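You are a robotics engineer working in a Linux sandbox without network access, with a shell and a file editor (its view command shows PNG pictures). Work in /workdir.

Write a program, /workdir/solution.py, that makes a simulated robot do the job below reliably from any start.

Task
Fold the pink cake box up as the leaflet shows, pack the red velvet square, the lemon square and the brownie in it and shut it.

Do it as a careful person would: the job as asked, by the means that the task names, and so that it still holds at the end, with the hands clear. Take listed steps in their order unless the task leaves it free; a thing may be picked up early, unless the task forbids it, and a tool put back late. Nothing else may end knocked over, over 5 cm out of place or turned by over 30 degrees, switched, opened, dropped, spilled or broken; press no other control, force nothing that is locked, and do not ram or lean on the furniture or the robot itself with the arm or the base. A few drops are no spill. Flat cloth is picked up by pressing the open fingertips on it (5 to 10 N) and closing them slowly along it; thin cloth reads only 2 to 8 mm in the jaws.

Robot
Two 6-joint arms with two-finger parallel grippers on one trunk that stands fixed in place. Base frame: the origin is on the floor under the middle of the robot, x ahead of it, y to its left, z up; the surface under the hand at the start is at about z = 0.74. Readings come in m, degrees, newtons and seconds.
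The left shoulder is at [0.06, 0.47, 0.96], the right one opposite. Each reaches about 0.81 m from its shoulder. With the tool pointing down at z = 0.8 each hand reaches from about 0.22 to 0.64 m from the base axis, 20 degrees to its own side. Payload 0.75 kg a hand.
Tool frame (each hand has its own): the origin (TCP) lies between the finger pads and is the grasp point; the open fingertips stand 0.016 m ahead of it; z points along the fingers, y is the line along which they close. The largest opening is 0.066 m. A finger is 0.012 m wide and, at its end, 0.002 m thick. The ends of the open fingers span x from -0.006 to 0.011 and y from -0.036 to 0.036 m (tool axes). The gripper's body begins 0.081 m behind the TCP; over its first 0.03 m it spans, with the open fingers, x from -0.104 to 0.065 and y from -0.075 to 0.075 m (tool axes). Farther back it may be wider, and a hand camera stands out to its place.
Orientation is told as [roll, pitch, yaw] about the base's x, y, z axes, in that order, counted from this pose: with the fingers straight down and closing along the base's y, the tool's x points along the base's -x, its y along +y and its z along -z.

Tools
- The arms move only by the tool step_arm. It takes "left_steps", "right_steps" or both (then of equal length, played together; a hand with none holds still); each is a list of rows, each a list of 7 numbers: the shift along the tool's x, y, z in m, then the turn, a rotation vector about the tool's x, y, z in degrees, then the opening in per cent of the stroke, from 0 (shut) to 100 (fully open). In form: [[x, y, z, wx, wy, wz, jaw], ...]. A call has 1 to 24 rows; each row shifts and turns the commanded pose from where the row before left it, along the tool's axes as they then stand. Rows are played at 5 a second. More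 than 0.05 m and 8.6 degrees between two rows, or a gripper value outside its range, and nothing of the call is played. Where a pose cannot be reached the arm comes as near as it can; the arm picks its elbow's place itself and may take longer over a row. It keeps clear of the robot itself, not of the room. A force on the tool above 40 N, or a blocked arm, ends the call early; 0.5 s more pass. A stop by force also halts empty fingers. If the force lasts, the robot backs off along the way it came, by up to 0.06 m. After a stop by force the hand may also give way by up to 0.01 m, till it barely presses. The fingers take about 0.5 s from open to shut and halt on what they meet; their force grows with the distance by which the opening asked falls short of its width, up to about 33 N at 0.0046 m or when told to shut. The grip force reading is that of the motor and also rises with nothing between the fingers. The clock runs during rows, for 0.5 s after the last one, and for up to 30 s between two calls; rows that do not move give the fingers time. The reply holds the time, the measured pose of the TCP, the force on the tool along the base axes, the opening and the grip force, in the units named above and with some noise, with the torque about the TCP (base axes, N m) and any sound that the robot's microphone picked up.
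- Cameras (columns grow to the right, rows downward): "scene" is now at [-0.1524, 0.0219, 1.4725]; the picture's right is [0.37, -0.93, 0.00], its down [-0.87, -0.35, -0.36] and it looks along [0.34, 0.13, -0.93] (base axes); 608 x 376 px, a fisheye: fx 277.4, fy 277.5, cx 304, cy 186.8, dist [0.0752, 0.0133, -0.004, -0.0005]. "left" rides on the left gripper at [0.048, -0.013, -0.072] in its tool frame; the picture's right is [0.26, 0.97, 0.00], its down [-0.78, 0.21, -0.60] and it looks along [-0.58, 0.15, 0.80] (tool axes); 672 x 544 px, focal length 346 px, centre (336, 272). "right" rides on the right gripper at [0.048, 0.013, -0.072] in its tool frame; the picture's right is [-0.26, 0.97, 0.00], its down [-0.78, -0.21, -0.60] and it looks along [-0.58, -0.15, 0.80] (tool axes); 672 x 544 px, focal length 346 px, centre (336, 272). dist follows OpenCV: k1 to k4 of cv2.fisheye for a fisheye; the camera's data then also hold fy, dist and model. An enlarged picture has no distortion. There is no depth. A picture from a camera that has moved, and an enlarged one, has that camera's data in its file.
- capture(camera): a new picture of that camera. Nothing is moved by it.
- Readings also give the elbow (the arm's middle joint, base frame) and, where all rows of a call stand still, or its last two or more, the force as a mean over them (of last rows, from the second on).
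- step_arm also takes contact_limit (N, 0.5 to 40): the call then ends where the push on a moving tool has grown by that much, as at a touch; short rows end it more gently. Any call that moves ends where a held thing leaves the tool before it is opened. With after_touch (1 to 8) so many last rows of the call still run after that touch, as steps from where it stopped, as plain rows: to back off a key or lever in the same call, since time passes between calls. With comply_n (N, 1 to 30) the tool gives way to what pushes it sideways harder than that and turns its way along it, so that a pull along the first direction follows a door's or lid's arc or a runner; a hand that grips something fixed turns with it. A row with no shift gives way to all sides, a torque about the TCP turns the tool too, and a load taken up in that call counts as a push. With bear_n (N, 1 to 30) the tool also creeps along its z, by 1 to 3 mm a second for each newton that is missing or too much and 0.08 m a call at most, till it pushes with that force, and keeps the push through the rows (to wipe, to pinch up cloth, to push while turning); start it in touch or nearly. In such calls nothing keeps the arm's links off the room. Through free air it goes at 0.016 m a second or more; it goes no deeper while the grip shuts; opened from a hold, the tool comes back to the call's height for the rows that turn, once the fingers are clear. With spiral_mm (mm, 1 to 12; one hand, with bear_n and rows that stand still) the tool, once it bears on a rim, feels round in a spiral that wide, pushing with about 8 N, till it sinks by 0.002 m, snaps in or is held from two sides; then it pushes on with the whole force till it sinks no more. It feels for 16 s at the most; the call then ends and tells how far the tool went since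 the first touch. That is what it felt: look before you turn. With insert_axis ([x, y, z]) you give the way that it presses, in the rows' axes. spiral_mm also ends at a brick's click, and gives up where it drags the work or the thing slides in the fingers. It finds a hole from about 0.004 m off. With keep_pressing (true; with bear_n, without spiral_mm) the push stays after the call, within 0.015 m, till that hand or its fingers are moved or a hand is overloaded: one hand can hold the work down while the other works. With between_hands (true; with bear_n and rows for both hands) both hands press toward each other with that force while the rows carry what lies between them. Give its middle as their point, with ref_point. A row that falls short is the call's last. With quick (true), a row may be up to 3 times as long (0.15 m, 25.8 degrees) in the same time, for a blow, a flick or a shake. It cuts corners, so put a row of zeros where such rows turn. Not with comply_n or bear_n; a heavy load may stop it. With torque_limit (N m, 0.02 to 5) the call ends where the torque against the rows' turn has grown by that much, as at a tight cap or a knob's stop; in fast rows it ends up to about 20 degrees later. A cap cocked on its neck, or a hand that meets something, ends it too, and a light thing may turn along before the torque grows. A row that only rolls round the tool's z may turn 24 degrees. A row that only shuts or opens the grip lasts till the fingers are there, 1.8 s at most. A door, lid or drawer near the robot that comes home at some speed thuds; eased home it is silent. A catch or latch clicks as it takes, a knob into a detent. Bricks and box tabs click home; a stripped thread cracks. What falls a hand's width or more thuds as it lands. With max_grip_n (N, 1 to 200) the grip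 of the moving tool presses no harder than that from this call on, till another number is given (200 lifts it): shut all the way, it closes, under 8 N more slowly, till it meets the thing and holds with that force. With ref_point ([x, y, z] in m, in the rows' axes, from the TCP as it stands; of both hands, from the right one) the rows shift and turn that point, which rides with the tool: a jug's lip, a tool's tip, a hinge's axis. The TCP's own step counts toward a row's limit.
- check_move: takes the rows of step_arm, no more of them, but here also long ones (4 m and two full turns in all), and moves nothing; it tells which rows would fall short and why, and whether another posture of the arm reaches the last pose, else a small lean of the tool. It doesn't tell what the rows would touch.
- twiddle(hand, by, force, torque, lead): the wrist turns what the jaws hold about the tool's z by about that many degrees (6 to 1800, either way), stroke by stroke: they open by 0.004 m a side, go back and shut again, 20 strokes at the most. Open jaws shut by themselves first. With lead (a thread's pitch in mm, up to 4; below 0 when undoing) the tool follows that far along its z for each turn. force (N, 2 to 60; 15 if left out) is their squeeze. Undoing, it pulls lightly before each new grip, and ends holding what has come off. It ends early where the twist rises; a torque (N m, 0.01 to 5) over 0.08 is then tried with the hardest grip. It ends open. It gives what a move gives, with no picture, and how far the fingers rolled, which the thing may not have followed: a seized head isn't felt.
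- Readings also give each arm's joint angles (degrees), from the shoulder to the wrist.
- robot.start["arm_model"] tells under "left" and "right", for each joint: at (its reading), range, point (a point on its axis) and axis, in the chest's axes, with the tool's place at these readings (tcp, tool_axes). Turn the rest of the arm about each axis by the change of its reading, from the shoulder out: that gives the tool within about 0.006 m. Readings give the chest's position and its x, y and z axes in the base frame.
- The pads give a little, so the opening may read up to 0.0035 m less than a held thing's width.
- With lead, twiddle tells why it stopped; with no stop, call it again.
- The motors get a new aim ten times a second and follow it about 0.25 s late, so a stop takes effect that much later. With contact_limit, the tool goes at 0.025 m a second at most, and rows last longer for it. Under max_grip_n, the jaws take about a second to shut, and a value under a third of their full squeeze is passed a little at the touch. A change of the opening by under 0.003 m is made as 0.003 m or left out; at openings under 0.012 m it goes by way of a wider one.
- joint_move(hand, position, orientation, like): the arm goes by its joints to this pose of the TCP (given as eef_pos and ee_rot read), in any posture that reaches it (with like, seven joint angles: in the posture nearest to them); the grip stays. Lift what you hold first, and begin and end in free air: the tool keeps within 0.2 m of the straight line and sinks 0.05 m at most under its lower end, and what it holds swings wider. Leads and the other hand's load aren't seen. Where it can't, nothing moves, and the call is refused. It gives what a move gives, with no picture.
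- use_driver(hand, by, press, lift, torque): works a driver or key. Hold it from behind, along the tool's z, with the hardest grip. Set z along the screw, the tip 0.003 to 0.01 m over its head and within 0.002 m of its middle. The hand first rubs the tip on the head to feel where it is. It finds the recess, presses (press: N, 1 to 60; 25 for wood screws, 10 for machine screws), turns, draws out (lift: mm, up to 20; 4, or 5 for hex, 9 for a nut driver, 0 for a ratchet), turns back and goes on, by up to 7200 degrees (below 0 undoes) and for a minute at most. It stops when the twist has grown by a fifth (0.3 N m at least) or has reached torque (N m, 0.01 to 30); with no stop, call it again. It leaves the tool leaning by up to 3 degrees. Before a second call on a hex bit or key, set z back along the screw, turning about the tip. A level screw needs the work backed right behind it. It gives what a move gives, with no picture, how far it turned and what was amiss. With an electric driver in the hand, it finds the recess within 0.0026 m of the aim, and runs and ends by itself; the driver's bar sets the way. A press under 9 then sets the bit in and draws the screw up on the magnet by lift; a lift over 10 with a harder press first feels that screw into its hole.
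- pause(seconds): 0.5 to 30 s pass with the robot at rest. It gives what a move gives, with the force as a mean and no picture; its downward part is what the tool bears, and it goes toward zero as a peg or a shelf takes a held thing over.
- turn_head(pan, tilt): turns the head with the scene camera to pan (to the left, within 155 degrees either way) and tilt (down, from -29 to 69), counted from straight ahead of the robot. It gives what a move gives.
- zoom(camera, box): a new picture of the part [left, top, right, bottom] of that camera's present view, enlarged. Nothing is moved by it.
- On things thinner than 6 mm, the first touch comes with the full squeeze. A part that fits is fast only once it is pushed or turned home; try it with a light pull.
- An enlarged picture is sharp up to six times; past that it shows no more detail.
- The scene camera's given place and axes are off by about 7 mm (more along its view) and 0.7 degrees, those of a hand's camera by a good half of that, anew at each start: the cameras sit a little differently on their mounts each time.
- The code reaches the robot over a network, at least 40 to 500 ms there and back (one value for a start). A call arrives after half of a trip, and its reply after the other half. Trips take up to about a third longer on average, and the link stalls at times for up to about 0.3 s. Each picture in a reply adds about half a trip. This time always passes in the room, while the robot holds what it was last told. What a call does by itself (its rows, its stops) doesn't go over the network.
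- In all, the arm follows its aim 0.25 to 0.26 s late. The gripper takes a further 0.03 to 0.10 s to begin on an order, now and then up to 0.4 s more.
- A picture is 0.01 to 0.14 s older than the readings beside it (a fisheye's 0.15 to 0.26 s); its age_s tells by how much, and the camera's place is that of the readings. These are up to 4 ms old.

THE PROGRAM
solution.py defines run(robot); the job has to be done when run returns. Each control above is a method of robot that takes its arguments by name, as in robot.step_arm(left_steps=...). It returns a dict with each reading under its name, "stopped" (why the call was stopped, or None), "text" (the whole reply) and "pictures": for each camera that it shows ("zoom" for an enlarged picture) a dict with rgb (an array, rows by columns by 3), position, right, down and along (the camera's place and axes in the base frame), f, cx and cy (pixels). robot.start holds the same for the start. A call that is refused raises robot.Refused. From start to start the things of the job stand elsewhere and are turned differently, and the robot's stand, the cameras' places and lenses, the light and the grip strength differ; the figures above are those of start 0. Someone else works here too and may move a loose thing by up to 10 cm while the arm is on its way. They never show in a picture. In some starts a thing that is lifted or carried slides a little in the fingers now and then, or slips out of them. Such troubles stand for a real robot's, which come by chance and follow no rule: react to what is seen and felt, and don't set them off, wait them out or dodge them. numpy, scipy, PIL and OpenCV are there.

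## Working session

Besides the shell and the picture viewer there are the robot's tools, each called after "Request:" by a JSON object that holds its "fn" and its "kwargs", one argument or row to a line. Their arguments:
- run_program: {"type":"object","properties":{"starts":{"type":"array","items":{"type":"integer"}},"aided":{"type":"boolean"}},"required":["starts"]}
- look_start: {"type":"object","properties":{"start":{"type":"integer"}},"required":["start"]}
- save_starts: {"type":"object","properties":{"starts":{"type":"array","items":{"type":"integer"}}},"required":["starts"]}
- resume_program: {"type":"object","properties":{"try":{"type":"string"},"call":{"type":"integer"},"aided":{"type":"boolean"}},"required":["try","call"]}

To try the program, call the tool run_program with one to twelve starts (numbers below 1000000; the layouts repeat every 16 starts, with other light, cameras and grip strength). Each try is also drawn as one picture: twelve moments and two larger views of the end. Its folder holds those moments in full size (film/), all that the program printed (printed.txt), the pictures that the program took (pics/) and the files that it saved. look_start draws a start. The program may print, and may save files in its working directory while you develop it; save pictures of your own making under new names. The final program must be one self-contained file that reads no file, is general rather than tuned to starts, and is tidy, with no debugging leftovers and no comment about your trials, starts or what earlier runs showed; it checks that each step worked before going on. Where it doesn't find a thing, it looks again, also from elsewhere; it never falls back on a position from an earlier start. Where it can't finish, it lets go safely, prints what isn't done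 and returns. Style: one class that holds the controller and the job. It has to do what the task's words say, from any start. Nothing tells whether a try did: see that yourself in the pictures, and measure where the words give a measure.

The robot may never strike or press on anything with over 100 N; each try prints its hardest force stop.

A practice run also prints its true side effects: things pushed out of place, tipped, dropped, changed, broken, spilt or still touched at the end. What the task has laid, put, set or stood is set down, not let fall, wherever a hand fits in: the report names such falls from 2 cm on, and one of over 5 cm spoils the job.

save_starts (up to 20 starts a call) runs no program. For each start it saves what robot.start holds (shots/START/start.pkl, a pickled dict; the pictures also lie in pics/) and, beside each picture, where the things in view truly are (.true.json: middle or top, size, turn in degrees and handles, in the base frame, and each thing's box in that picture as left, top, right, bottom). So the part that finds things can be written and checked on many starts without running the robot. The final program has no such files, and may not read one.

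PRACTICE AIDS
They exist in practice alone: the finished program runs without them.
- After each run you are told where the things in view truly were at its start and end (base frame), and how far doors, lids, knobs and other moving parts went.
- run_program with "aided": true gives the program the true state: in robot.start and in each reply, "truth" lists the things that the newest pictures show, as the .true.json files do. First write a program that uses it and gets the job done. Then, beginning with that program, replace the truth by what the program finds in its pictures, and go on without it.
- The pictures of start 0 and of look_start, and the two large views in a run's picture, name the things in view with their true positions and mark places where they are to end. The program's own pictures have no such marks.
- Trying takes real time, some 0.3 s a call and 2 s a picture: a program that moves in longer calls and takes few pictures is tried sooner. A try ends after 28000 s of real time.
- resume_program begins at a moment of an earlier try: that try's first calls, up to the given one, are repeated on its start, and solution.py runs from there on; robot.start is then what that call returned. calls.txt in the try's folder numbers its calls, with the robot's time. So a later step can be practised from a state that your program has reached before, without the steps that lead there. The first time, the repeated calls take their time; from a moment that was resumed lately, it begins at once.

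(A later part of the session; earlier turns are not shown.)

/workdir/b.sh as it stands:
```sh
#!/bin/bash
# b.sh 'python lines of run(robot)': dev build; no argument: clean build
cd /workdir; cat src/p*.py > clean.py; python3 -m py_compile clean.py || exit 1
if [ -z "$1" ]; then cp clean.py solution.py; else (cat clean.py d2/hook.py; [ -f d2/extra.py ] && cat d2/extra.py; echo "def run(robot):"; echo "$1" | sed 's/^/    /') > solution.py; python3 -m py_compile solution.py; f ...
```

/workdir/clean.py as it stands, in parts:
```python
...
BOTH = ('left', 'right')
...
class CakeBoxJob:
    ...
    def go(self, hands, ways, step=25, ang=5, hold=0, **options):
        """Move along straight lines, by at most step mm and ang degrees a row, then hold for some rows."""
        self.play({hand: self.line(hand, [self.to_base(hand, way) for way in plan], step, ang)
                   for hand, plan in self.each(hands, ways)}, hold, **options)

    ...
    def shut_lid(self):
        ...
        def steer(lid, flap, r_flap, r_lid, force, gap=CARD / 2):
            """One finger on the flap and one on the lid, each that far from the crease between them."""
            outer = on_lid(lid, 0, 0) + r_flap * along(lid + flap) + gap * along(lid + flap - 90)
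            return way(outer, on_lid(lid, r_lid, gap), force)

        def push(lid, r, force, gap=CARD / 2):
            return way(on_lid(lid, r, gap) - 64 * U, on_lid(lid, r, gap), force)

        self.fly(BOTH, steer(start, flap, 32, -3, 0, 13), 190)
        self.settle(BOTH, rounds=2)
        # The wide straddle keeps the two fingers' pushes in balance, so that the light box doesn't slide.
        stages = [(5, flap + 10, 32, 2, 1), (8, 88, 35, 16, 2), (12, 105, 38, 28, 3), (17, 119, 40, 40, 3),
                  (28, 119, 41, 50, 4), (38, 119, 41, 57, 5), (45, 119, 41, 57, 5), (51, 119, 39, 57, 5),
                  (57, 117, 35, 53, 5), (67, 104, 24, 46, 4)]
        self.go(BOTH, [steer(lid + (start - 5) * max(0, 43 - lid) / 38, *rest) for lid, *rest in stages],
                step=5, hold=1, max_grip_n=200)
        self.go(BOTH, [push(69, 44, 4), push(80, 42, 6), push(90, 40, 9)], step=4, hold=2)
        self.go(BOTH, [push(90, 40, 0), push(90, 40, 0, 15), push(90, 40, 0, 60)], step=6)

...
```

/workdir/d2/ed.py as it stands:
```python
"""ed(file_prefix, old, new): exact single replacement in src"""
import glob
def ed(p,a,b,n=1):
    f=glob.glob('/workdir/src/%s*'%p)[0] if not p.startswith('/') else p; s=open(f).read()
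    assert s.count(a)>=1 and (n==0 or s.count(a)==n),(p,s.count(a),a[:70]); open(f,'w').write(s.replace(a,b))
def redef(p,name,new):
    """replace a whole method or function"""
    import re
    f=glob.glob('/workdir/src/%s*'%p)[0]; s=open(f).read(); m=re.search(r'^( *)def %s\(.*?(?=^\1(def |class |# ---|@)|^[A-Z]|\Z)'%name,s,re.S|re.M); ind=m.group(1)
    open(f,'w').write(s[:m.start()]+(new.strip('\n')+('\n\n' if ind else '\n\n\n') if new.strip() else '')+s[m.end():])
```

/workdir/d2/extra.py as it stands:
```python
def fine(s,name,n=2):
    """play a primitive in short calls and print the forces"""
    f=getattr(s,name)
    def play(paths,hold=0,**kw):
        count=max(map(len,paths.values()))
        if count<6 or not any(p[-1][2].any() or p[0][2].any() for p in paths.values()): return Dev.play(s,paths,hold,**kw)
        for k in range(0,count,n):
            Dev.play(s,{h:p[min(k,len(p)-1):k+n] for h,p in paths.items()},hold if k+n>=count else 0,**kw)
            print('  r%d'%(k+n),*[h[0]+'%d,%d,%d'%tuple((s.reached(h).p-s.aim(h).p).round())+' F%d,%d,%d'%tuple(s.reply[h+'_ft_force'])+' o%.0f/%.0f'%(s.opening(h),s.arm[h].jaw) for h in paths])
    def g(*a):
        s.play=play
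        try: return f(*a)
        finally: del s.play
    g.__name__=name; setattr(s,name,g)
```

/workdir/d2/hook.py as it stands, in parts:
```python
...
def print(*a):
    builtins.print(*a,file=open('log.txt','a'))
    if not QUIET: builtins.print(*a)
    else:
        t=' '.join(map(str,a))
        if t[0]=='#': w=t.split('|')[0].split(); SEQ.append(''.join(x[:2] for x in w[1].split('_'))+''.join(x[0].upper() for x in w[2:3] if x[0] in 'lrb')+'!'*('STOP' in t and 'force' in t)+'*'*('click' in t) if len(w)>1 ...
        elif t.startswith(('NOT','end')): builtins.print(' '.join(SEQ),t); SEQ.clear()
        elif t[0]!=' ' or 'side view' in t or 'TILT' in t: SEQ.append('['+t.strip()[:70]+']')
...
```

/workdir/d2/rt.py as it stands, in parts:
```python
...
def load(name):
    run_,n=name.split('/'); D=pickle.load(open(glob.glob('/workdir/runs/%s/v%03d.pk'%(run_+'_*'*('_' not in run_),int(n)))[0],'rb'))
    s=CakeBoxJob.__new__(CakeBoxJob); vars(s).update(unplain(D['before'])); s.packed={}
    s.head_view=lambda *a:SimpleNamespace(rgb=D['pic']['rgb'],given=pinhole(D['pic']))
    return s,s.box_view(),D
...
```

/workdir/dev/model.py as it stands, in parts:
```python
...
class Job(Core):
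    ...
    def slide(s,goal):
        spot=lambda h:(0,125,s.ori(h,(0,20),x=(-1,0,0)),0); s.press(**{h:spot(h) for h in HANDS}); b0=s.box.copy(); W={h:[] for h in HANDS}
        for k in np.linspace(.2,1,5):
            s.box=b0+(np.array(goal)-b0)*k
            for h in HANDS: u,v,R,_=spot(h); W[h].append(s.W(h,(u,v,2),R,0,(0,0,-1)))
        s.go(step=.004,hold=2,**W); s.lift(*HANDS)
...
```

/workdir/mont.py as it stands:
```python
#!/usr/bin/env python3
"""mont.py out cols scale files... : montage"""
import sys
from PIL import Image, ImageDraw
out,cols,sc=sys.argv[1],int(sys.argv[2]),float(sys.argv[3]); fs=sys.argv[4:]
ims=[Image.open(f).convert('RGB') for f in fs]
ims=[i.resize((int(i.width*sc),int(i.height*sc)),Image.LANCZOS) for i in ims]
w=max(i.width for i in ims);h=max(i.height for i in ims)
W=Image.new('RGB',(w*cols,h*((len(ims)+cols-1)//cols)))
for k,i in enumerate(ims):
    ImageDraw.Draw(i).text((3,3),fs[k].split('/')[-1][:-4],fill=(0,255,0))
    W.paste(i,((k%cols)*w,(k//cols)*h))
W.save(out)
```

View /tmp/m.png

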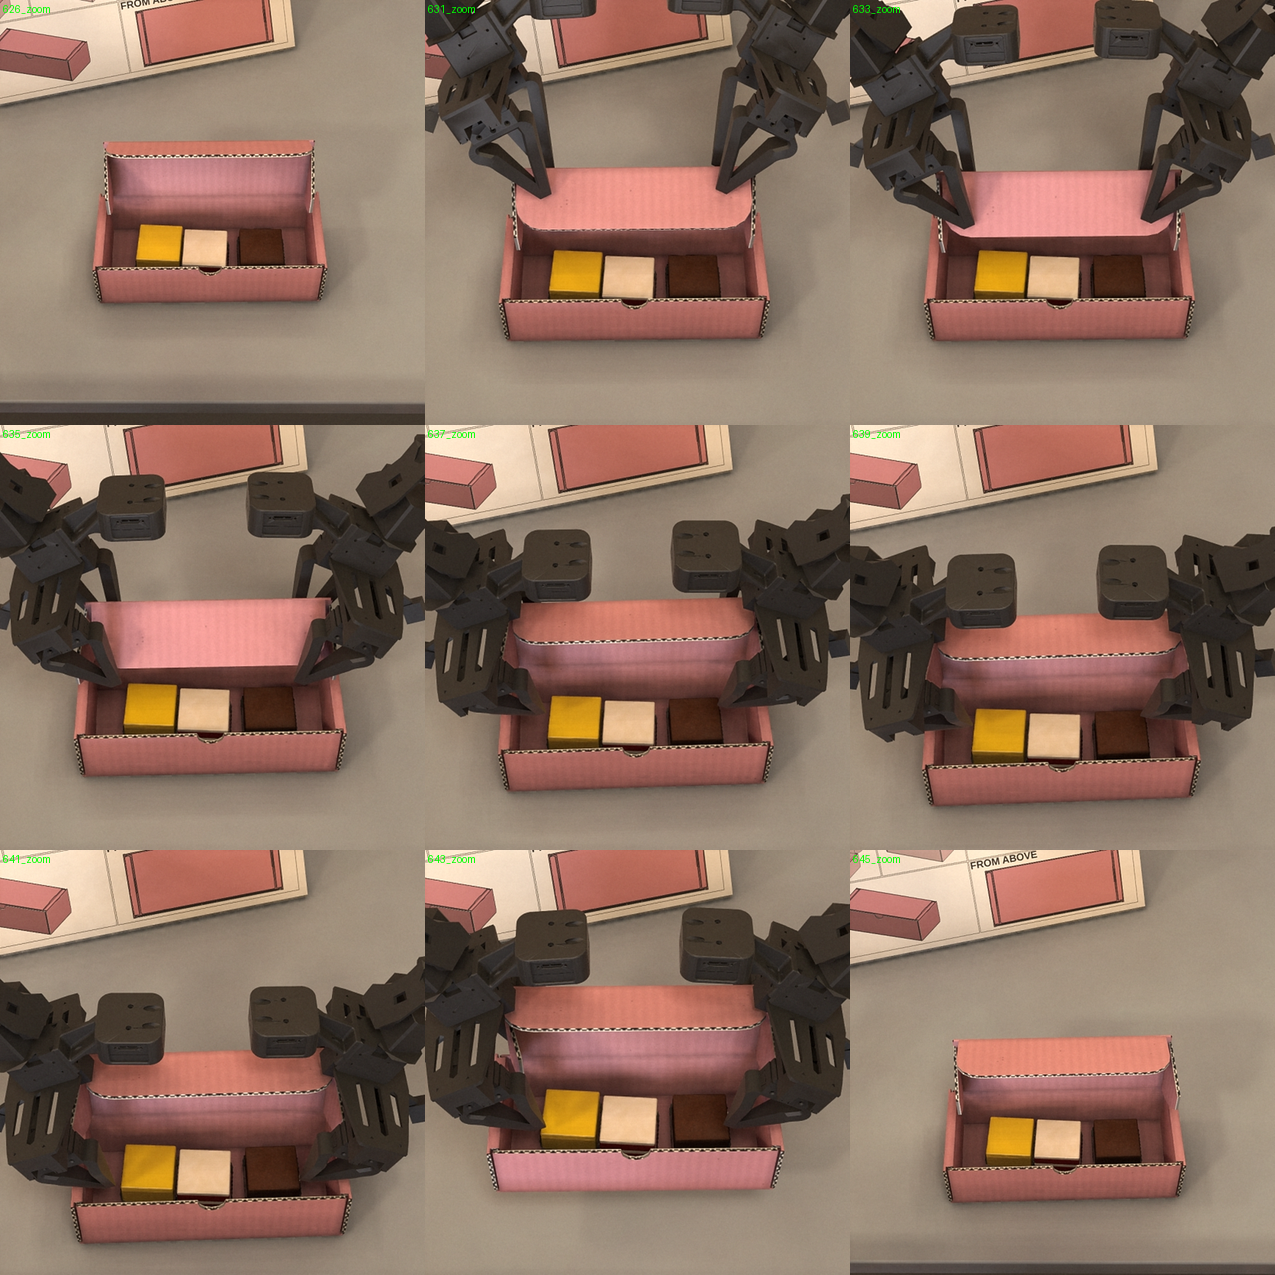

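```bash
cd /workdir && mv src src_new && cp -r src_110 src && ./b.sh "s=begin(robot,'110_start21/522'); s.limit=2; s.look(); s.watch('shut_lid',10,at=(10,0,80),half=56); s.attempt(s.tuck_wings); print(s.angle['back'],s.angle['lid'],s.angle['flap']); s.peek(); play(s,'shut')"; rm -r src; mv src_new src; python3 - <<'E'
import pickle
S=pickle.load(open('/workdir/runs/114_start21/s563.pkl','rb')); print({k:round(v,1) for k,v in S['angle'].items() if k in('back','lid','flap')})
E
```

```text
{'back': np.float64(93.0), 'lid': np.float64(-0.0), 'flap': np.float64(52.2)}
```

Request:
{"fn": "resume_program", "kwargs": {
  "try": "110_start21",
  "call": 522,
  "aided": true
}}

```text
start 21: the program ran to its end; ended at 1233 s after 57 calls; force stops 0; side effects: none; picture: runs/115_start21/film.png
truly, at the start (base frame, m): pink cake box middle [0.335, 0.01, 0.741], turned -100.0 degrees; red velvet square middle [0.286, 0.252, 0.755], turned 4.0 degrees; pink cake box inside top [0.339, 0.009, 0.743], turned -100.0 degrees; lemon square middle [0.524, 0.233, 0.754], turned 53.0 degrees; brownie middle [0.48, -0.317, 0.752], turned -157.0 degrees; pink cake box left wall top middle [0.364, 0.177, 0.741], turned to -0.0 degrees (shut 90.0, open 0.0); pink cake box left inner wall middle [0.37, 0.208, 0.741], turned to -0.0 degrees (shut 90.0, open 0.0); pink cake box left outer wall middle [0.359, 0.145, 0.741], turned to -0.0 degrees (shut 90.0, open 0.0); pink cake box left back ear middle [0.427, 0.12, 0.741], turned to 0.0 degrees (shut 90.0, open 0.0); pink cake box left front ear middle [0.286, 0.144, 0.741], turned to -0.0 degrees (shut 90.0, open 0.0); pink cake box left lid wing middle [0.497, 0.101, 0.741], turned to 0.0 degrees (shut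 90.0, open 0.0); pink cake box right outer wall middle [0.312, -0.126, 0.741], turned to -0.0 degrees (shut 90.0, open 0.0); pink cake box right back ear middle [0.384, -0.124, 0.741], turned to 0.0 degrees (shut 90.0, open 0.0); pink cake box right wall top middle [0.306, -0.157, 0.741], turned to -0.0 degrees (shut 90.0, open 0.0); pink cake box right front ear middle [0.244, -0.1, 0.741], turned to -0.0 degrees (shut 90.0, open 0.0); pink cake box right inner wall middle [0.301, -0.188, 0.741], turned to 0.0 degrees (shut 90.0, open 0.0)
truly, at the end (base frame, m): pink cake box middle [0.359, 0.004, 0.741], turned -90.0 degrees; red velvet square middle [0.355, 0.006, 0.758], turned -90.0 degrees; butter cube middle [0.315, -0.433, 0.757], turned -85.0 degrees; butter plate middle [0.315, -0.46, 0.744], turned -90.0 degrees; butter cube middle [0.315, -0.487, 0.757], turned -94.0 degrees; creaming paddle middle [0.445, -0.46, 0.786], turned 0.0 degrees; push pop lid middle [0.43, 0.473, 0.754], turned -90.0 degrees; swirl-topped sponge middle [0.437, 0.572, 0.766], turned -90.0 degrees; pink cake box left wall top middle [0.36, 0.109, 0.8], turned to 82.2 degrees (shut 90.0, open 0.0); pink cake box left lid wing middle [0.358, 0.097, 0.813], turned to 99.3 degrees (shut 90.0, open 0.0); pink cake box left outer wall middle [0.36, 0.112, 0.771], turned to 89.6 degrees (shut 90.0, open 0.0); pink cake box right wall top middle [0.359, -0.102, 0.8], turned to 82.1 degrees (shut 90.0, open 0.0); pink cake box left front ear middle [0.335, 0.109, 0.769], turned to 89.3 degrees (shut 90.0, open 0.0); pink cake box left inner wall middle [0.36, 0.105, 0.772], turned to 97.0 degrees (shut 90.0, open 0.0); pink cake box right lid wing middle [0.357, -0.089, 0.813], turned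 to 103.3 degrees (shut 90.0, open 0.0); pink cake box right outer wall middle [0.359, -0.105, 0.771], turned to 89.6 degrees (shut 90.0, open 0.0)
truly, parts that move: pink cake box left wall top turns from 90 (shut) to 0 (open) degrees: -0 at the start, -0 to 82.2 on the way, 82.2 at the end; pink cake box left inner wall turns from 90 (shut) to 0 (open) degrees: -0 at the start, -0 to 97 on the way, 97 at the end; pink cake box left outer wall turns from 90 (shut) to 0 (open) degrees: -0 at the start, -0 to 89.6 on the way, 89.6 at the end; pink cake box left back ear turns from 90 (shut) to 0 (open) degrees: 0 at the start, 0 to 89.3 on the way, 89.3 at the end; pink cake box left front ear turns from 90 (shut) to 0 (open) degrees: -0 at the start, -0 to 89.4 on the way, 89.3 at the end; pink cake box left lid wing turns from 90 (shut) to 0 (open) degrees: 0 at the start, 0 to 172 on the way, 99.3 at the end; pink cake box right outer wall turns from 90 (shut) to 0 (open) degrees: -0 at the start, -0 to 89.6 on the way, 89.6 at the end; pink cake box right back ear turns from 90 (shut) to 0 (open) degrees: 0 at the start, 0 to 89.3 on the way, 89.3 at the end
#523 gather_cake l |  | 0,1,-0 
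     red 1,3,-1 (-0,4,4) | lem 8,49,-3 (5,50,-3) | bro 9,-53,2 (7,-52,2)
#546 tuck_wings | B89? Lw100 Rw105? | 2,6,-0 
88.59400784434897 3.9995298637932293 50.29994567669041
     | | d-1,-1,0 t0
   L1344.0  | Rw104 fl65 lid3 Li97 Ri97 | d-1,-1,0 t0 l-1,0,-4 F18,-11,-1 o36 r2,0,-4 F21,13,-2 o36
   L1344.1  | fl94 lid7 | d-1,-1,0 t0 l-1,1,-5 F15,-11,0 o39 r2,2,-4 F16,11,-2 o39
   L1344.2  | fl115 lid10 | d-1,-1,0 t0 l-1,3,-7 F13,-9,-1 o42 r1,3,-5 F15,11,-1 o42
   L1344.3  | lid17 | d2,-1,0 t0 l-1,3,-1 F10,-6,3 o44 r0,2,1 F9,5,3 o43
   L1344.4  | lid25 | d4,-1,1 t0 l1,3,1 F11,-7,4 o49 r2,2,0 F6,5,1 o50
   L1344.5  | | d4,-1,0 t0 l4,4,2 F8,-4,5 o59 r4,4,0 F10,6,3 o60
   L1344.6  | lid32 | d4,-1,0 t0 l3,4,3 F7,-2,6 o59 r4,4,1 F10,5,4 o59
   L1344.7  | lid36 | d4,-1,0 t0 l4,4,3 F10,-3,7 o58 r4,4,2 F8,4,4 o59
   L1344.8  | | d3,-1,0 t0 l5,4,3 F11,-3,5 o58 r6,3,1 F12,5,2 o59
   L1344.9  | | d-1,-1,0 t0 l8,3,6 F12,-4,6 o57 r8,3,5 F12,4,3 o57
   L1346.0  | lid86 | d-12,-1,1 t0 l2,4,0 F3,-1,15 o64 r5,2,-1 F5,1,20 o63
   L1347.0  | fl62 lid46 | d-12,-1,1 t0 l-1,-1,-4 F0,0,-8 o63 r0,-1,-3 F0,0,-7 o63
#576 shut_lid | lid73? fl95? | -9,6,0 
     side view: lid 48 flap 58 (46.0)
NOT DONE: dev limit 
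end #579 sim 1232s real 63s cpu 4s
```

```bash
cd /workdir && python3 mont.py /tmp/m.png 4 0.62 $(ls runs/115_start21/pics/*zoom.png | tail -n +5 | head -12)
```

```text
(no output)
```

View /tmp/m.png

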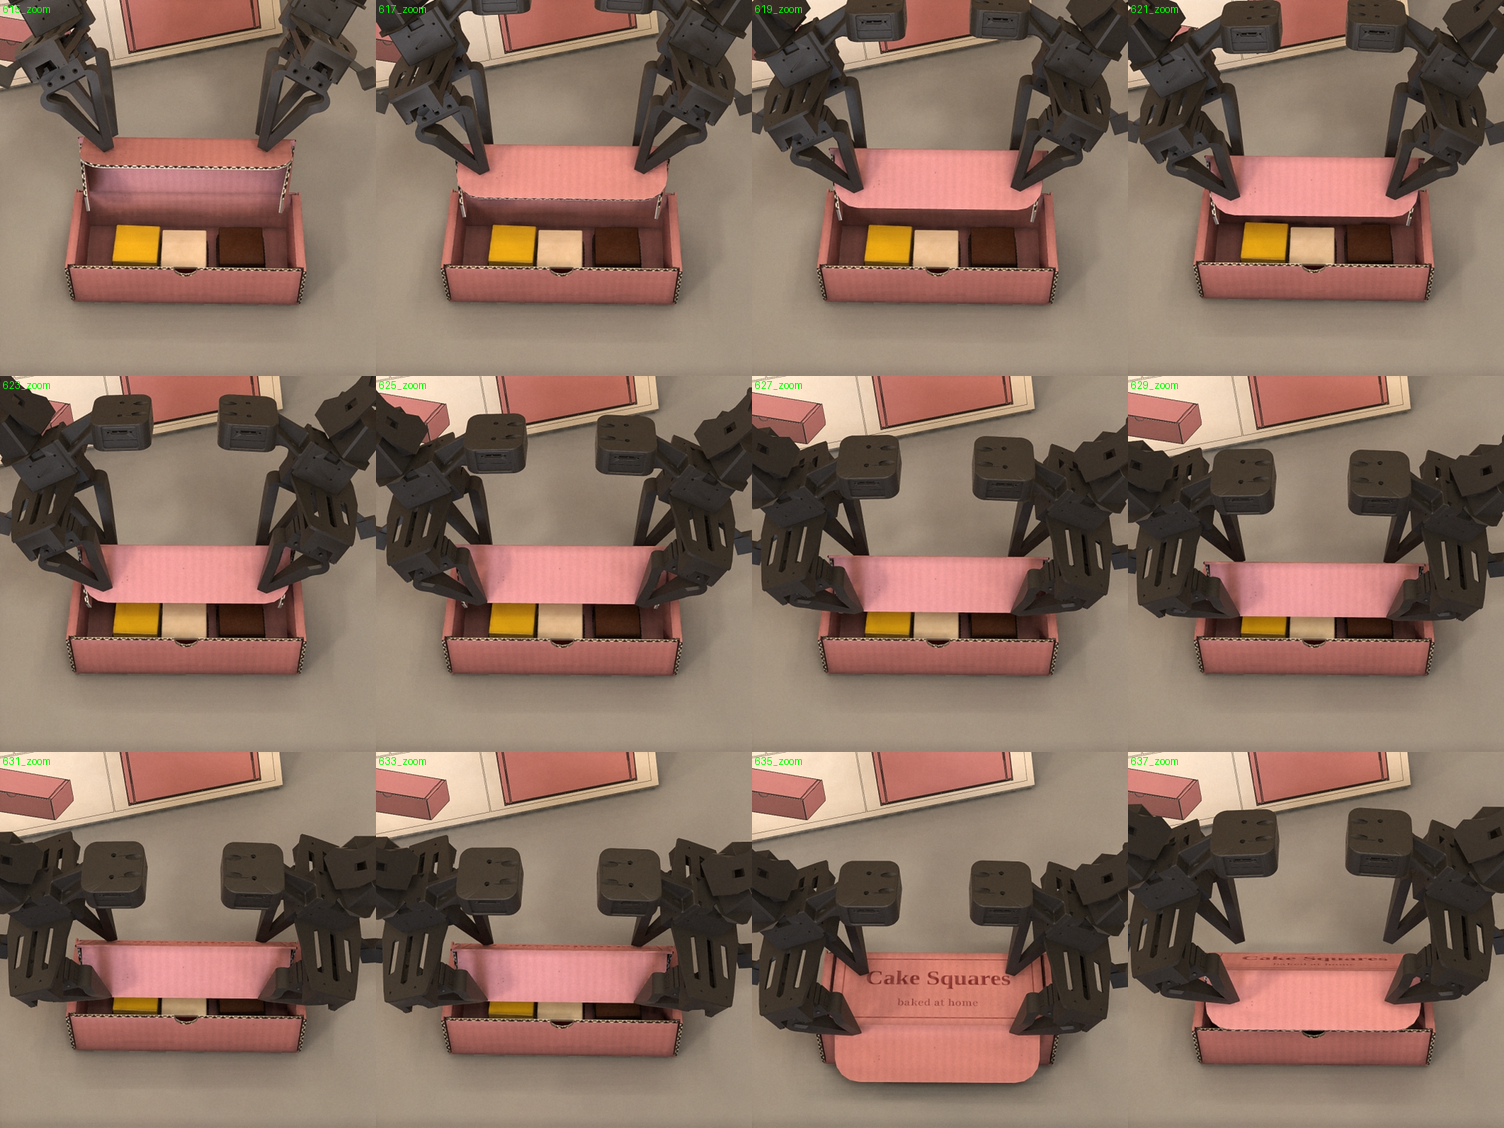

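```bash
cd /workdir
cat > /tmp/e1.py <<'E'
exec(open('d2/ed.py').read())
ed('p4','''        # The wide straddle keeps the two fingers' pushes in balance, so that the light box doesn't slide.
        stages = [(5, flap + 10, 32, 2, 1), (8, 88, 35, 16, 2), (12, 105, 38, 28, 3), (17, 119, 40, 40, 3),
                  (28, 119, 41, 50, 4), (38, 119, 41, 57, 5), (45, 119, 41, 57, 5), (51, 119, 39, 57, 5),
                  (57, 117, 35, 53, 5), (67, 104, 24, 46, 4)]
        self.go(BOTH, [steer(lid + (start - 5) * max(0, 43 - lid) / 38, *rest) for lid, *rest in stages],
                step=5, hold=1, max_grip_n=200)
        self.go(BOTH, [push(69, 44, 4), push(80, 42, 6), push(90, 40, 9)], step=4, hold=2)
''','''        # The fingers find their spots before the load comes, and bear down so that the light box doesn't slide.
        stages = [(5, flap + 10, 31, 4, .5), (8, 88, 30, 24, 1), (12, 105, 30, 38, 2), (17, 119, 31, 44, 4),
                  (28, 119, 32, 44, 5), (40, 119, 32, 44, 6), (50, 119, 32, 44, 6), (58, 119, 32, 44, 6),
                  (65, 117, 32, 44, 6)]
        self.go(BOTH, [steer(lid + (start - 5) * max(0, 48 - lid) / 43, *rest) for lid, *rest in stages],
                step=5, hold=2, max_grip_n=200)
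        self.go(BOTH, [push(69, 43, 6), push(80, 42, 7), push(90, 40, 9)], step=4, hold=2)
''')
ed('p4',"steer(start, flap, 32, -3, 0, 13)","steer(start, flap, 31, -3, 0, 13)")
E
python3 /tmp/e1.py; grep -o "('shut_lid[^;]*" d2/mock.py | cut -c1-200; python3 d2/mock.py shut_lid; python3 d2/mock.py 16 8 4 shut_lid; python3 d2/mock.py -16 -8 -4 shut_lid
./b.sh "s=begin(robot,'110_start21/522'); s.limit=4; s.look(); s.watch('shut_lid',9,at=(10,0,80),half=56); play(s,'shut')"
```

```text
('shut_lid',(),dict(BF,back=89,lid=6,**S(wing=100))),('press_lid',(),dict(BF,back=90,lid=85,flap=90,**S(wing=95)))]
   shut_lid:1356 L j4 9, R j4 9
   shut_lid:1358 L flap 4, R flap 4
   shut_lid:1359 L flap 4, R flap 4
rows 100
   shut_lid:1356 L j4 9
   shut_lid:1358 L flap 4, R flap 4
   shut_lid:1359 L flap 4, R flap 4
rows 101
   shut_lid:1356 R j4 7, L j4 10
   shut_lid:1358 R j4 12, R jump -25, L flap 4, R flap 4
   shut_lid:1359 L flap 4, R flap 4
rows 100
```

Request:
{"fn": "resume_program", "kwargs": {
  "try": "110_start21",
  "call": 522,
  "aided": true
}}

```text
start 21: the program ran to its end; ended at 1266 s after 71 calls; force stops 0; side effects: none; picture: runs/116_start21/film.png
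truly, at the start (base frame, m): pink cake box middle [0.335, 0.01, 0.741], turned -100.0 degrees; red velvet square middle [0.286, 0.252, 0.755], turned 4.0 degrees; pink cake box inside top [0.339, 0.009, 0.743], turned -100.0 degrees; lemon square middle [0.524, 0.233, 0.754], turned 53.0 degrees; brownie middle [0.48, -0.317, 0.752], turned -157.0 degrees; pink cake box left wall top middle [0.364, 0.177, 0.741], turned to -0.0 degrees (shut 90.0, open 0.0); pink cake box left inner wall middle [0.37, 0.208, 0.741], turned to -0.0 degrees (shut 90.0, open 0.0); pink cake box left outer wall middle [0.359, 0.145, 0.741], turned to -0.0 degrees (shut 90.0, open 0.0); pink cake box left back ear middle [0.427, 0.12, 0.741], turned to 0.0 degrees (shut 90.0, open 0.0); pink cake box left front ear middle [0.286, 0.144, 0.741], turned to -0.0 degrees (shut 90.0, open 0.0); pink cake box left lid wing middle [0.497, 0.101, 0.741], turned to 0.0 degrees (shut 90.0, open 0.0); pink cake box right outer wall middle [0.312, -0.126, 0.741], turned to -0.0 degrees (shut 90.0, open 0.0); pink cake box right back ear middle [0.384, -0.124, 0.741], turned to 0.0 degrees (shut 90.0, open 0.0); pink cake box right wall top middle [0.306, -0.157, 0.741], turned to -0.0 degrees (shut 90.0, open 0.0); pink cake box right front ear middle [0.244, -0.1, 0.741], turned to -0.0 degrees (shut 90.0, open 0.0); pink cake box right inner wall middle [0.301, -0.188, 0.741], turned to 0.0 degrees (shut 90.0, open 0.0)
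truly, at the end (base frame, m): pink cake box middle [0.333, 0.004, 0.741], turned -90.0 degrees; red velvet square middle [0.335, 0.006, 0.758], turned -92.0 degrees; pink cake box inside top [0.337, 0.004, 0.743], turned -90.0 degrees; lemon square middle [0.341, 0.053, 0.757], turned -3.0 degrees; brownie middle [0.341, -0.05, 0.755], turned -89.0 degrees; butter cube middle [0.315, -0.433, 0.757], turned -85.0 degrees; butter plate middle [0.315, -0.46, 0.744], turned -90.0 degrees; butter cube middle [0.315, -0.487, 0.757], turned -94.0 degrees; creaming paddle middle [0.445, -0.46, 0.786], turned 0.0 degrees; push pop lid middle [0.43, 0.473, 0.754], turned -90.0 degrees; pink cake box left lid wing middle [0.352, 0.107, 0.839], turned to 73.8 degrees (shut 90.0, open 0.0); swirl-topped sponge middle [0.437, 0.572, 0.766], turned -90.0 degrees; pink cake box left wall top middle [0.332, 0.109, 0.8], turned to 82.2 degrees (shut 90.0, open 0.0); pink cake box right lid wing middle [0.353, -0.099, 0.839], turned to 74.5 degrees (shut 90.0, open 0.0); pink cake box left outer wall middle [0.332, 0.112, 0.771], turned to 89.6 degrees (shut 90.0, open 0.0); pink cake box right wall top middle [0.333, -0.102, 0.8], turned to 82.1 degrees (shut 90.0, open 0.0)
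truly, parts that move: pink cake box left wall top turns from 90 (shut) to 0 (open) degrees: -0 at the start, -0 to 82.2 on the way, 82.2 at the end; pink cake box left inner wall turns from 90 (shut) to 0 (open) degrees: -0 at the start, -0 to 97 on the way, 97 at the end; pink cake box left outer wall turns from 90 (shut) to 0 (open) degrees: -0 at the start, -0 to 89.6 on the way, 89.6 at the end; pink cake box left back ear turns from 90 (shut) to 0 (open) degrees: 0 at the start, 0 to 89.3 on the way, 89.3 at the end; pink cake box left front ear turns from 90 (shut) to 0 (open) degrees: -0 at the start, -0 to 89.3 on the way, 89.3 at the end; pink cake box left lid wing turns from 90 (shut) to 0 (open) degrees: 0 at the start, 0 to 172 on the way, 73.8 at the end; pink cake box right outer wall turns from 90 (shut) to 0 (open) degrees: -0 at the start, -0 to 89.6 on the way, 89.6 at the end; pink cake box right back ear turns from 90 (shut) to 0 (open) degrees: 0 at the start, 0 to 89.2 on the way, 89.2 at the end
#523 gather_cake l |  | 0,1,-0 
     red 1,3,-1 (-0,4,4) | lem 8,49,-3 (5,50,-3) | bro 9,-53,2 (7,-52,2)
#539 square_wing l | Lw95 | -1,-2,1 
#555 square_wing r | Rw96? | -1,5,-0 
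#564 stand_back | B94? | 11,5,-0 
   L1356.0  | Rw94 fl66 lid5 Li97 Ri97 B91 | d-1,-1,0 t0 l-1,0,-5 F15,-11,-1 o33 r1,0,-4 F20,13,-1 o36
   L1356.1  | fl91 | d-1,-1,0 t0 l0,1,-1 F2,-1,5 o39 r2,1,-1 F-12,-7,2 o39
   L1356.2  | fl112 lid10 | d-1,-1,0 t0 l0,2,-3 F0,0,6 o43 r3,1,-1 F3,4,7 o43
   L1356.3  | Rw91 lid5 fl136 | d-7,-1,0 t0 l0,8,-11 F0,1,-2 o40 r2,7,-10 F7,6,-2 o40
   L1356.4  | Lw83 lid10 fl139 | d-10,-1,1 t0 l1,8,-12 F13,-8,-1 o42 r3,8,-11 F14,10,-2 o41
   L1356.5  | Rw85 Lw72 | d-19,0,2 t0 l-1,8,-13 F13,-8,-2 o42 r2,6,-7 F13,9,0 o41
   L1356.6  | Rw77 Lw67 fl133 | d-27,0,2 t0 l-3,8,-12 F12,-8,-3 o42 r2,5,-6 F12,9,-1 o41
   L1356.7  | Rw73 Lw65 | d-33,1,2 t0 l-4,7,-9 F8,-6,-2 o42 r0,2,-5 F10,7,-1 o41
   L1356.8  | Lw72 | d-43,1,2 t0 l-6,7,-13 F8,-8,-3 o42 r-3,5,-9 F7,6,-3 o44
   L1358.0  | Lw74 lid5 | d-47,0,1 t0 l-3,10,-9 F1,3,12 o64 r0,6,-9 F3,0,12 o63
   L1359.0  | fl80 | d-47,1,1 t0 l-1,0,-3 F0,0,-8 o64 r-2,1,-4 F-1,0,-9 o63
#591 shut_lid | F97? B88? lid97? fl25? Lw95(74) Rw95(74) | 21,9,1 ERR[57.1  2.8  0. ] m60
#592 shut_lid | F91? lid71? fl43? | 21,9,1 ERR[57.1  2.7  0.5] m60
#593 shut_lid | B99? lid-9? fl87? | -35,7,1 m26
NOT DONE: dev limit 
end #593 sim 1258s real 170s cpu 12s
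```

```bash
cd /workdir && cat > /tmp/e1.py <<'E'
exec(open('d2/ed.py').read())
ed('p4','''        stages = [(5, flap + 10, 31, 4, .5), (8, 88, 30, 24, 1), (12, 105, 30, 38, 2), (17, 119, 31, 44, 4),
                  (28, 119, 32, 44, 5), (40, 119, 32, 44, 6), (50, 119, 32, 44, 6), (58, 119, 32, 44, 6),
                  (65, 117, 32, 44, 6)]
''','''        stages = [(5, flap + 8, 24, 4, .5), (12, 74, 24, 8, 2), (22, 80, 24, 10, 3), (33, 82, 24, 14, 3),
                  (38, 95, 27, 24, 3), (42, 110, 30, 36, 4), (46, 119, 32, 44, 4), (54, 119, 32, 44, 5),
                  (60, 119, 32, 44, 5), (65, 117, 32, 44, 6)]
''')
ed('p4',"steer(start, flap, 31, -3, 0, 13)","steer(start, flap, 24, -3, 0, 13)")
E
python3 /tmp/e1.py; python3 d2/mock.py shut_lid
./b.sh "s=begin(robot,'110_start21/522'); s.limit=4; s.look(); s.watch('shut_lid',10,at=(10,0,80),half=56); play(s,'shut')"
```

```text
   shut_lid:1356 L j4 9, R j4 9
   shut_lid:1358 L flap 4, R flap 4
   shut_lid:1359 L flap 4, R flap 4
rows 103
```

Request:
{"fn": "resume_program", "kwargs": {
  "try": "110_start21",
  "call": 522,
  "aided": true
}}

```text
start 21: the program ran to its end; ended at 1272 s after 75 calls; force stops 0; side effects: none; picture: runs/117_start21/film.png
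truly, at the start (base frame, m): pink cake box middle [0.335, 0.01, 0.741], turned -100.0 degrees; red velvet square middle [0.286, 0.252, 0.755], turned 4.0 degrees; pink cake box inside top [0.339, 0.009, 0.743], turned -100.0 degrees; lemon square middle [0.524, 0.233, 0.754], turned 53.0 degrees; brownie middle [0.48, -0.317, 0.752], turned -157.0 degrees; pink cake box left wall top middle [0.364, 0.177, 0.741], turned to -0.0 degrees (shut 90.0, open 0.0); pink cake box left inner wall middle [0.37, 0.208, 0.741], turned to -0.0 degrees (shut 90.0, open 0.0); pink cake box left outer wall middle [0.359, 0.145, 0.741], turned to -0.0 degrees (shut 90.0, open 0.0); pink cake box left back ear middle [0.427, 0.12, 0.741], turned to 0.0 degrees (shut 90.0, open 0.0); pink cake box left front ear middle [0.286, 0.144, 0.741], turned to -0.0 degrees (shut 90.0, open 0.0); pink cake box left lid wing middle [0.497, 0.101, 0.741], turned to 0.0 degrees (shut 90.0, open 0.0); pink cake box right outer wall middle [0.312, -0.126, 0.741], turned to -0.0 degrees (shut 90.0, open 0.0); pink cake box right back ear middle [0.384, -0.124, 0.741], turned to 0.0 degrees (shut 90.0, open 0.0); pink cake box right wall top middle [0.306, -0.157, 0.741], turned to -0.0 degrees (shut 90.0, open 0.0); pink cake box right front ear middle [0.244, -0.1, 0.741], turned to -0.0 degrees (shut 90.0, open 0.0); pink cake box right inner wall middle [0.301, -0.188, 0.741], turned to 0.0 degrees (shut 90.0, open 0.0)
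truly, at the end (base frame, m): pink cake box middle [0.368, 0.001, 0.741], turned -89.0 degrees; butter cube middle [0.315, -0.433, 0.757], turned -85.0 degrees; butter plate middle [0.315, -0.46, 0.744], turned -90.0 degrees; butter cube middle [0.315, -0.487, 0.757], turned -94.0 degrees; creaming paddle middle [0.445, -0.46, 0.786], turned 0.0 degrees; push pop lid middle [0.43, 0.473, 0.754], turned -90.0 degrees; swirl-topped sponge middle [0.437, 0.572, 0.766], turned -90.0 degrees; pink cake box left wall top middle [0.365, 0.106, 0.8], turned to 82.2 degrees (shut 90.0, open 0.0); pink cake box left outer wall middle [0.365, 0.11, 0.771], turned to 89.6 degrees (shut 90.0, open 0.0); pink cake box right wall top middle [0.37, -0.104, 0.8], turned to 82.1 degrees (shut 90.0, open 0.0); pink cake box left front ear middle [0.34, 0.106, 0.769], turned to 89.3 degrees (shut 90.0, open 0.0); pink cake box left inner wall middle [0.365, 0.103, 0.772], turned to 97.0 degrees (shut 90.0, open 0.0); pink cake box left lid wing middle [0.367, 0.097, 0.777], turned to 93.8 degrees (shut 90.0, open 0.0); pink cake box right outer wall middle [0.37, -0.107, 0.771], turned to 89.6 degrees (shut 90.0, open 0.0); pink cake box right front ear middle [0.344, -0.104, 0.769], turned to 89.3 degrees (shut 90.0, open 0.0); pink cake box right inner wall middle [0.37, -0.1, 0.772], turned to 97.1 degrees (shut 90.0, open 0.0)
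truly, parts that move: pink cake box left wall top turns from 90 (shut) to 0 (open) degrees: -0 at the start, -0 to 82.2 on the way, 82.2 at the end; pink cake box left inner wall turns from 90 (shut) to 0 (open) degrees: -0 at the start, -0 to 97 on the way, 97 at the end; pink cake box left outer wall turns from 90 (shut) to 0 (open) degrees: -0 at the start, -0 to 89.6 on the way, 89.6 at the end; pink cake box left back ear turns from 90 (shut) to 0 (open) degrees: 0 at the start, 0 to 89.3 on the way, 89.3 at the end; pink cake box left front ear turns from 90 (shut) to 0 (open) degrees: -0 at the start, -0 to 89.3 on the way, 89.3 at the end; pink cake box left lid wing turns from 90 (shut) to 0 (open) degrees: 0 at the start, 0 to 172 on the way, 93.8 at the end; pink cake box right outer wall turns from 90 (shut) to 0 (open) degrees: -0 at the start, -0 to 89.6 on the way, 89.6 at the end; pink cake box right back ear turns from 90 (shut) to 0 (open) degrees: 0 at the start, 0 to 89.3 on the way, 89.3 at the end
#523 gather_cake l |  | 0,1,-0 
     red 1,3,-1 (-0,4,4) | lem 8,49,-3 (5,50,-3) | bro 9,-53,2 (7,-52,2)
#539 square_wing l | Lw95 | -3,-2,1 
#555 square_wing r | Rw95? | -1,4,1 
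#565 stand_back | B94? | 11,4,1 
   L1356.0  | fl64 lid6 Li97 Ri97 B91 | d-1,-1,0 t0 l0,2,-6 F19,-11,-2 o29 r0,2,-6 F20,12,-3 o27
   L1356.1  | fl85 lid14 | d-1,-1,0 t0 l-1,2,-7 F15,-11,0 o29 r0,2,-6 F17,12,0 o27
   L1356.2  | fl101 lid19 | d-4,-1,0 t0 l-1,5,-8 F11,-8,0 o30 r0,5,-6 F11,8,0 o30
   L1356.3  | lid30 | d-4,-1,0 t0 l0,5,-6 F11,-7,0 o30 r0,4,-6 F12,9,0 o30
   L1356.4  | fl108 lid36 | d-4,-1,0 t0 l-1,4,-4 F8,-6,0 o35 r-1,3,-4 F9,8,0 o35
   L1356.5  | fl118 lid44 | d-3,-1,0 t0 l-3,4,-7 F-2,2,6 o40 r-2,3,-6 F2,2,6 o40
   L1356.6  | lid49 fl127 | d-3,-1,1 t0 l-2,4,-7 F1,-1,7 o42 r-1,4,-6 F1,3,6 o42
   L1356.7  | lid58 | d-4,-1,1 t0 l-3,5,-8 F10,-9,0 o43 r-2,4,-7 F11,9,-2 o42
   L1356.8  | lid64 | d-4,-1,1 t0 l-2,5,-7 F10,-9,0 o43 r-2,4,-7 F10,10,-2 o42
   L1356.9  | lid71 | d-6,0,1 t0 l-4,5,-7 F9,-8,0 o44 r-4,4,-7 F10,10,-2 o42
   L1358.0  | lid92 F89 | d-12,-1,1 t0 l2,6,-3 F4,0,20 o63 r3,7,-4 F4,0,19 o64
   L1359.0  | | d-12,-1,1 t0 l0,0,-6 F0,0,-8 o64 r0,0,-4 F0,-1,-8 o64
#594 shut_lid | lid91? fl84? Li96 | 0,4,2 
     side view: lid 89 flap 88 (91.4)
NOT DONE: dev limit 
end #597 sim 1272s real 182s cpu 6s
```

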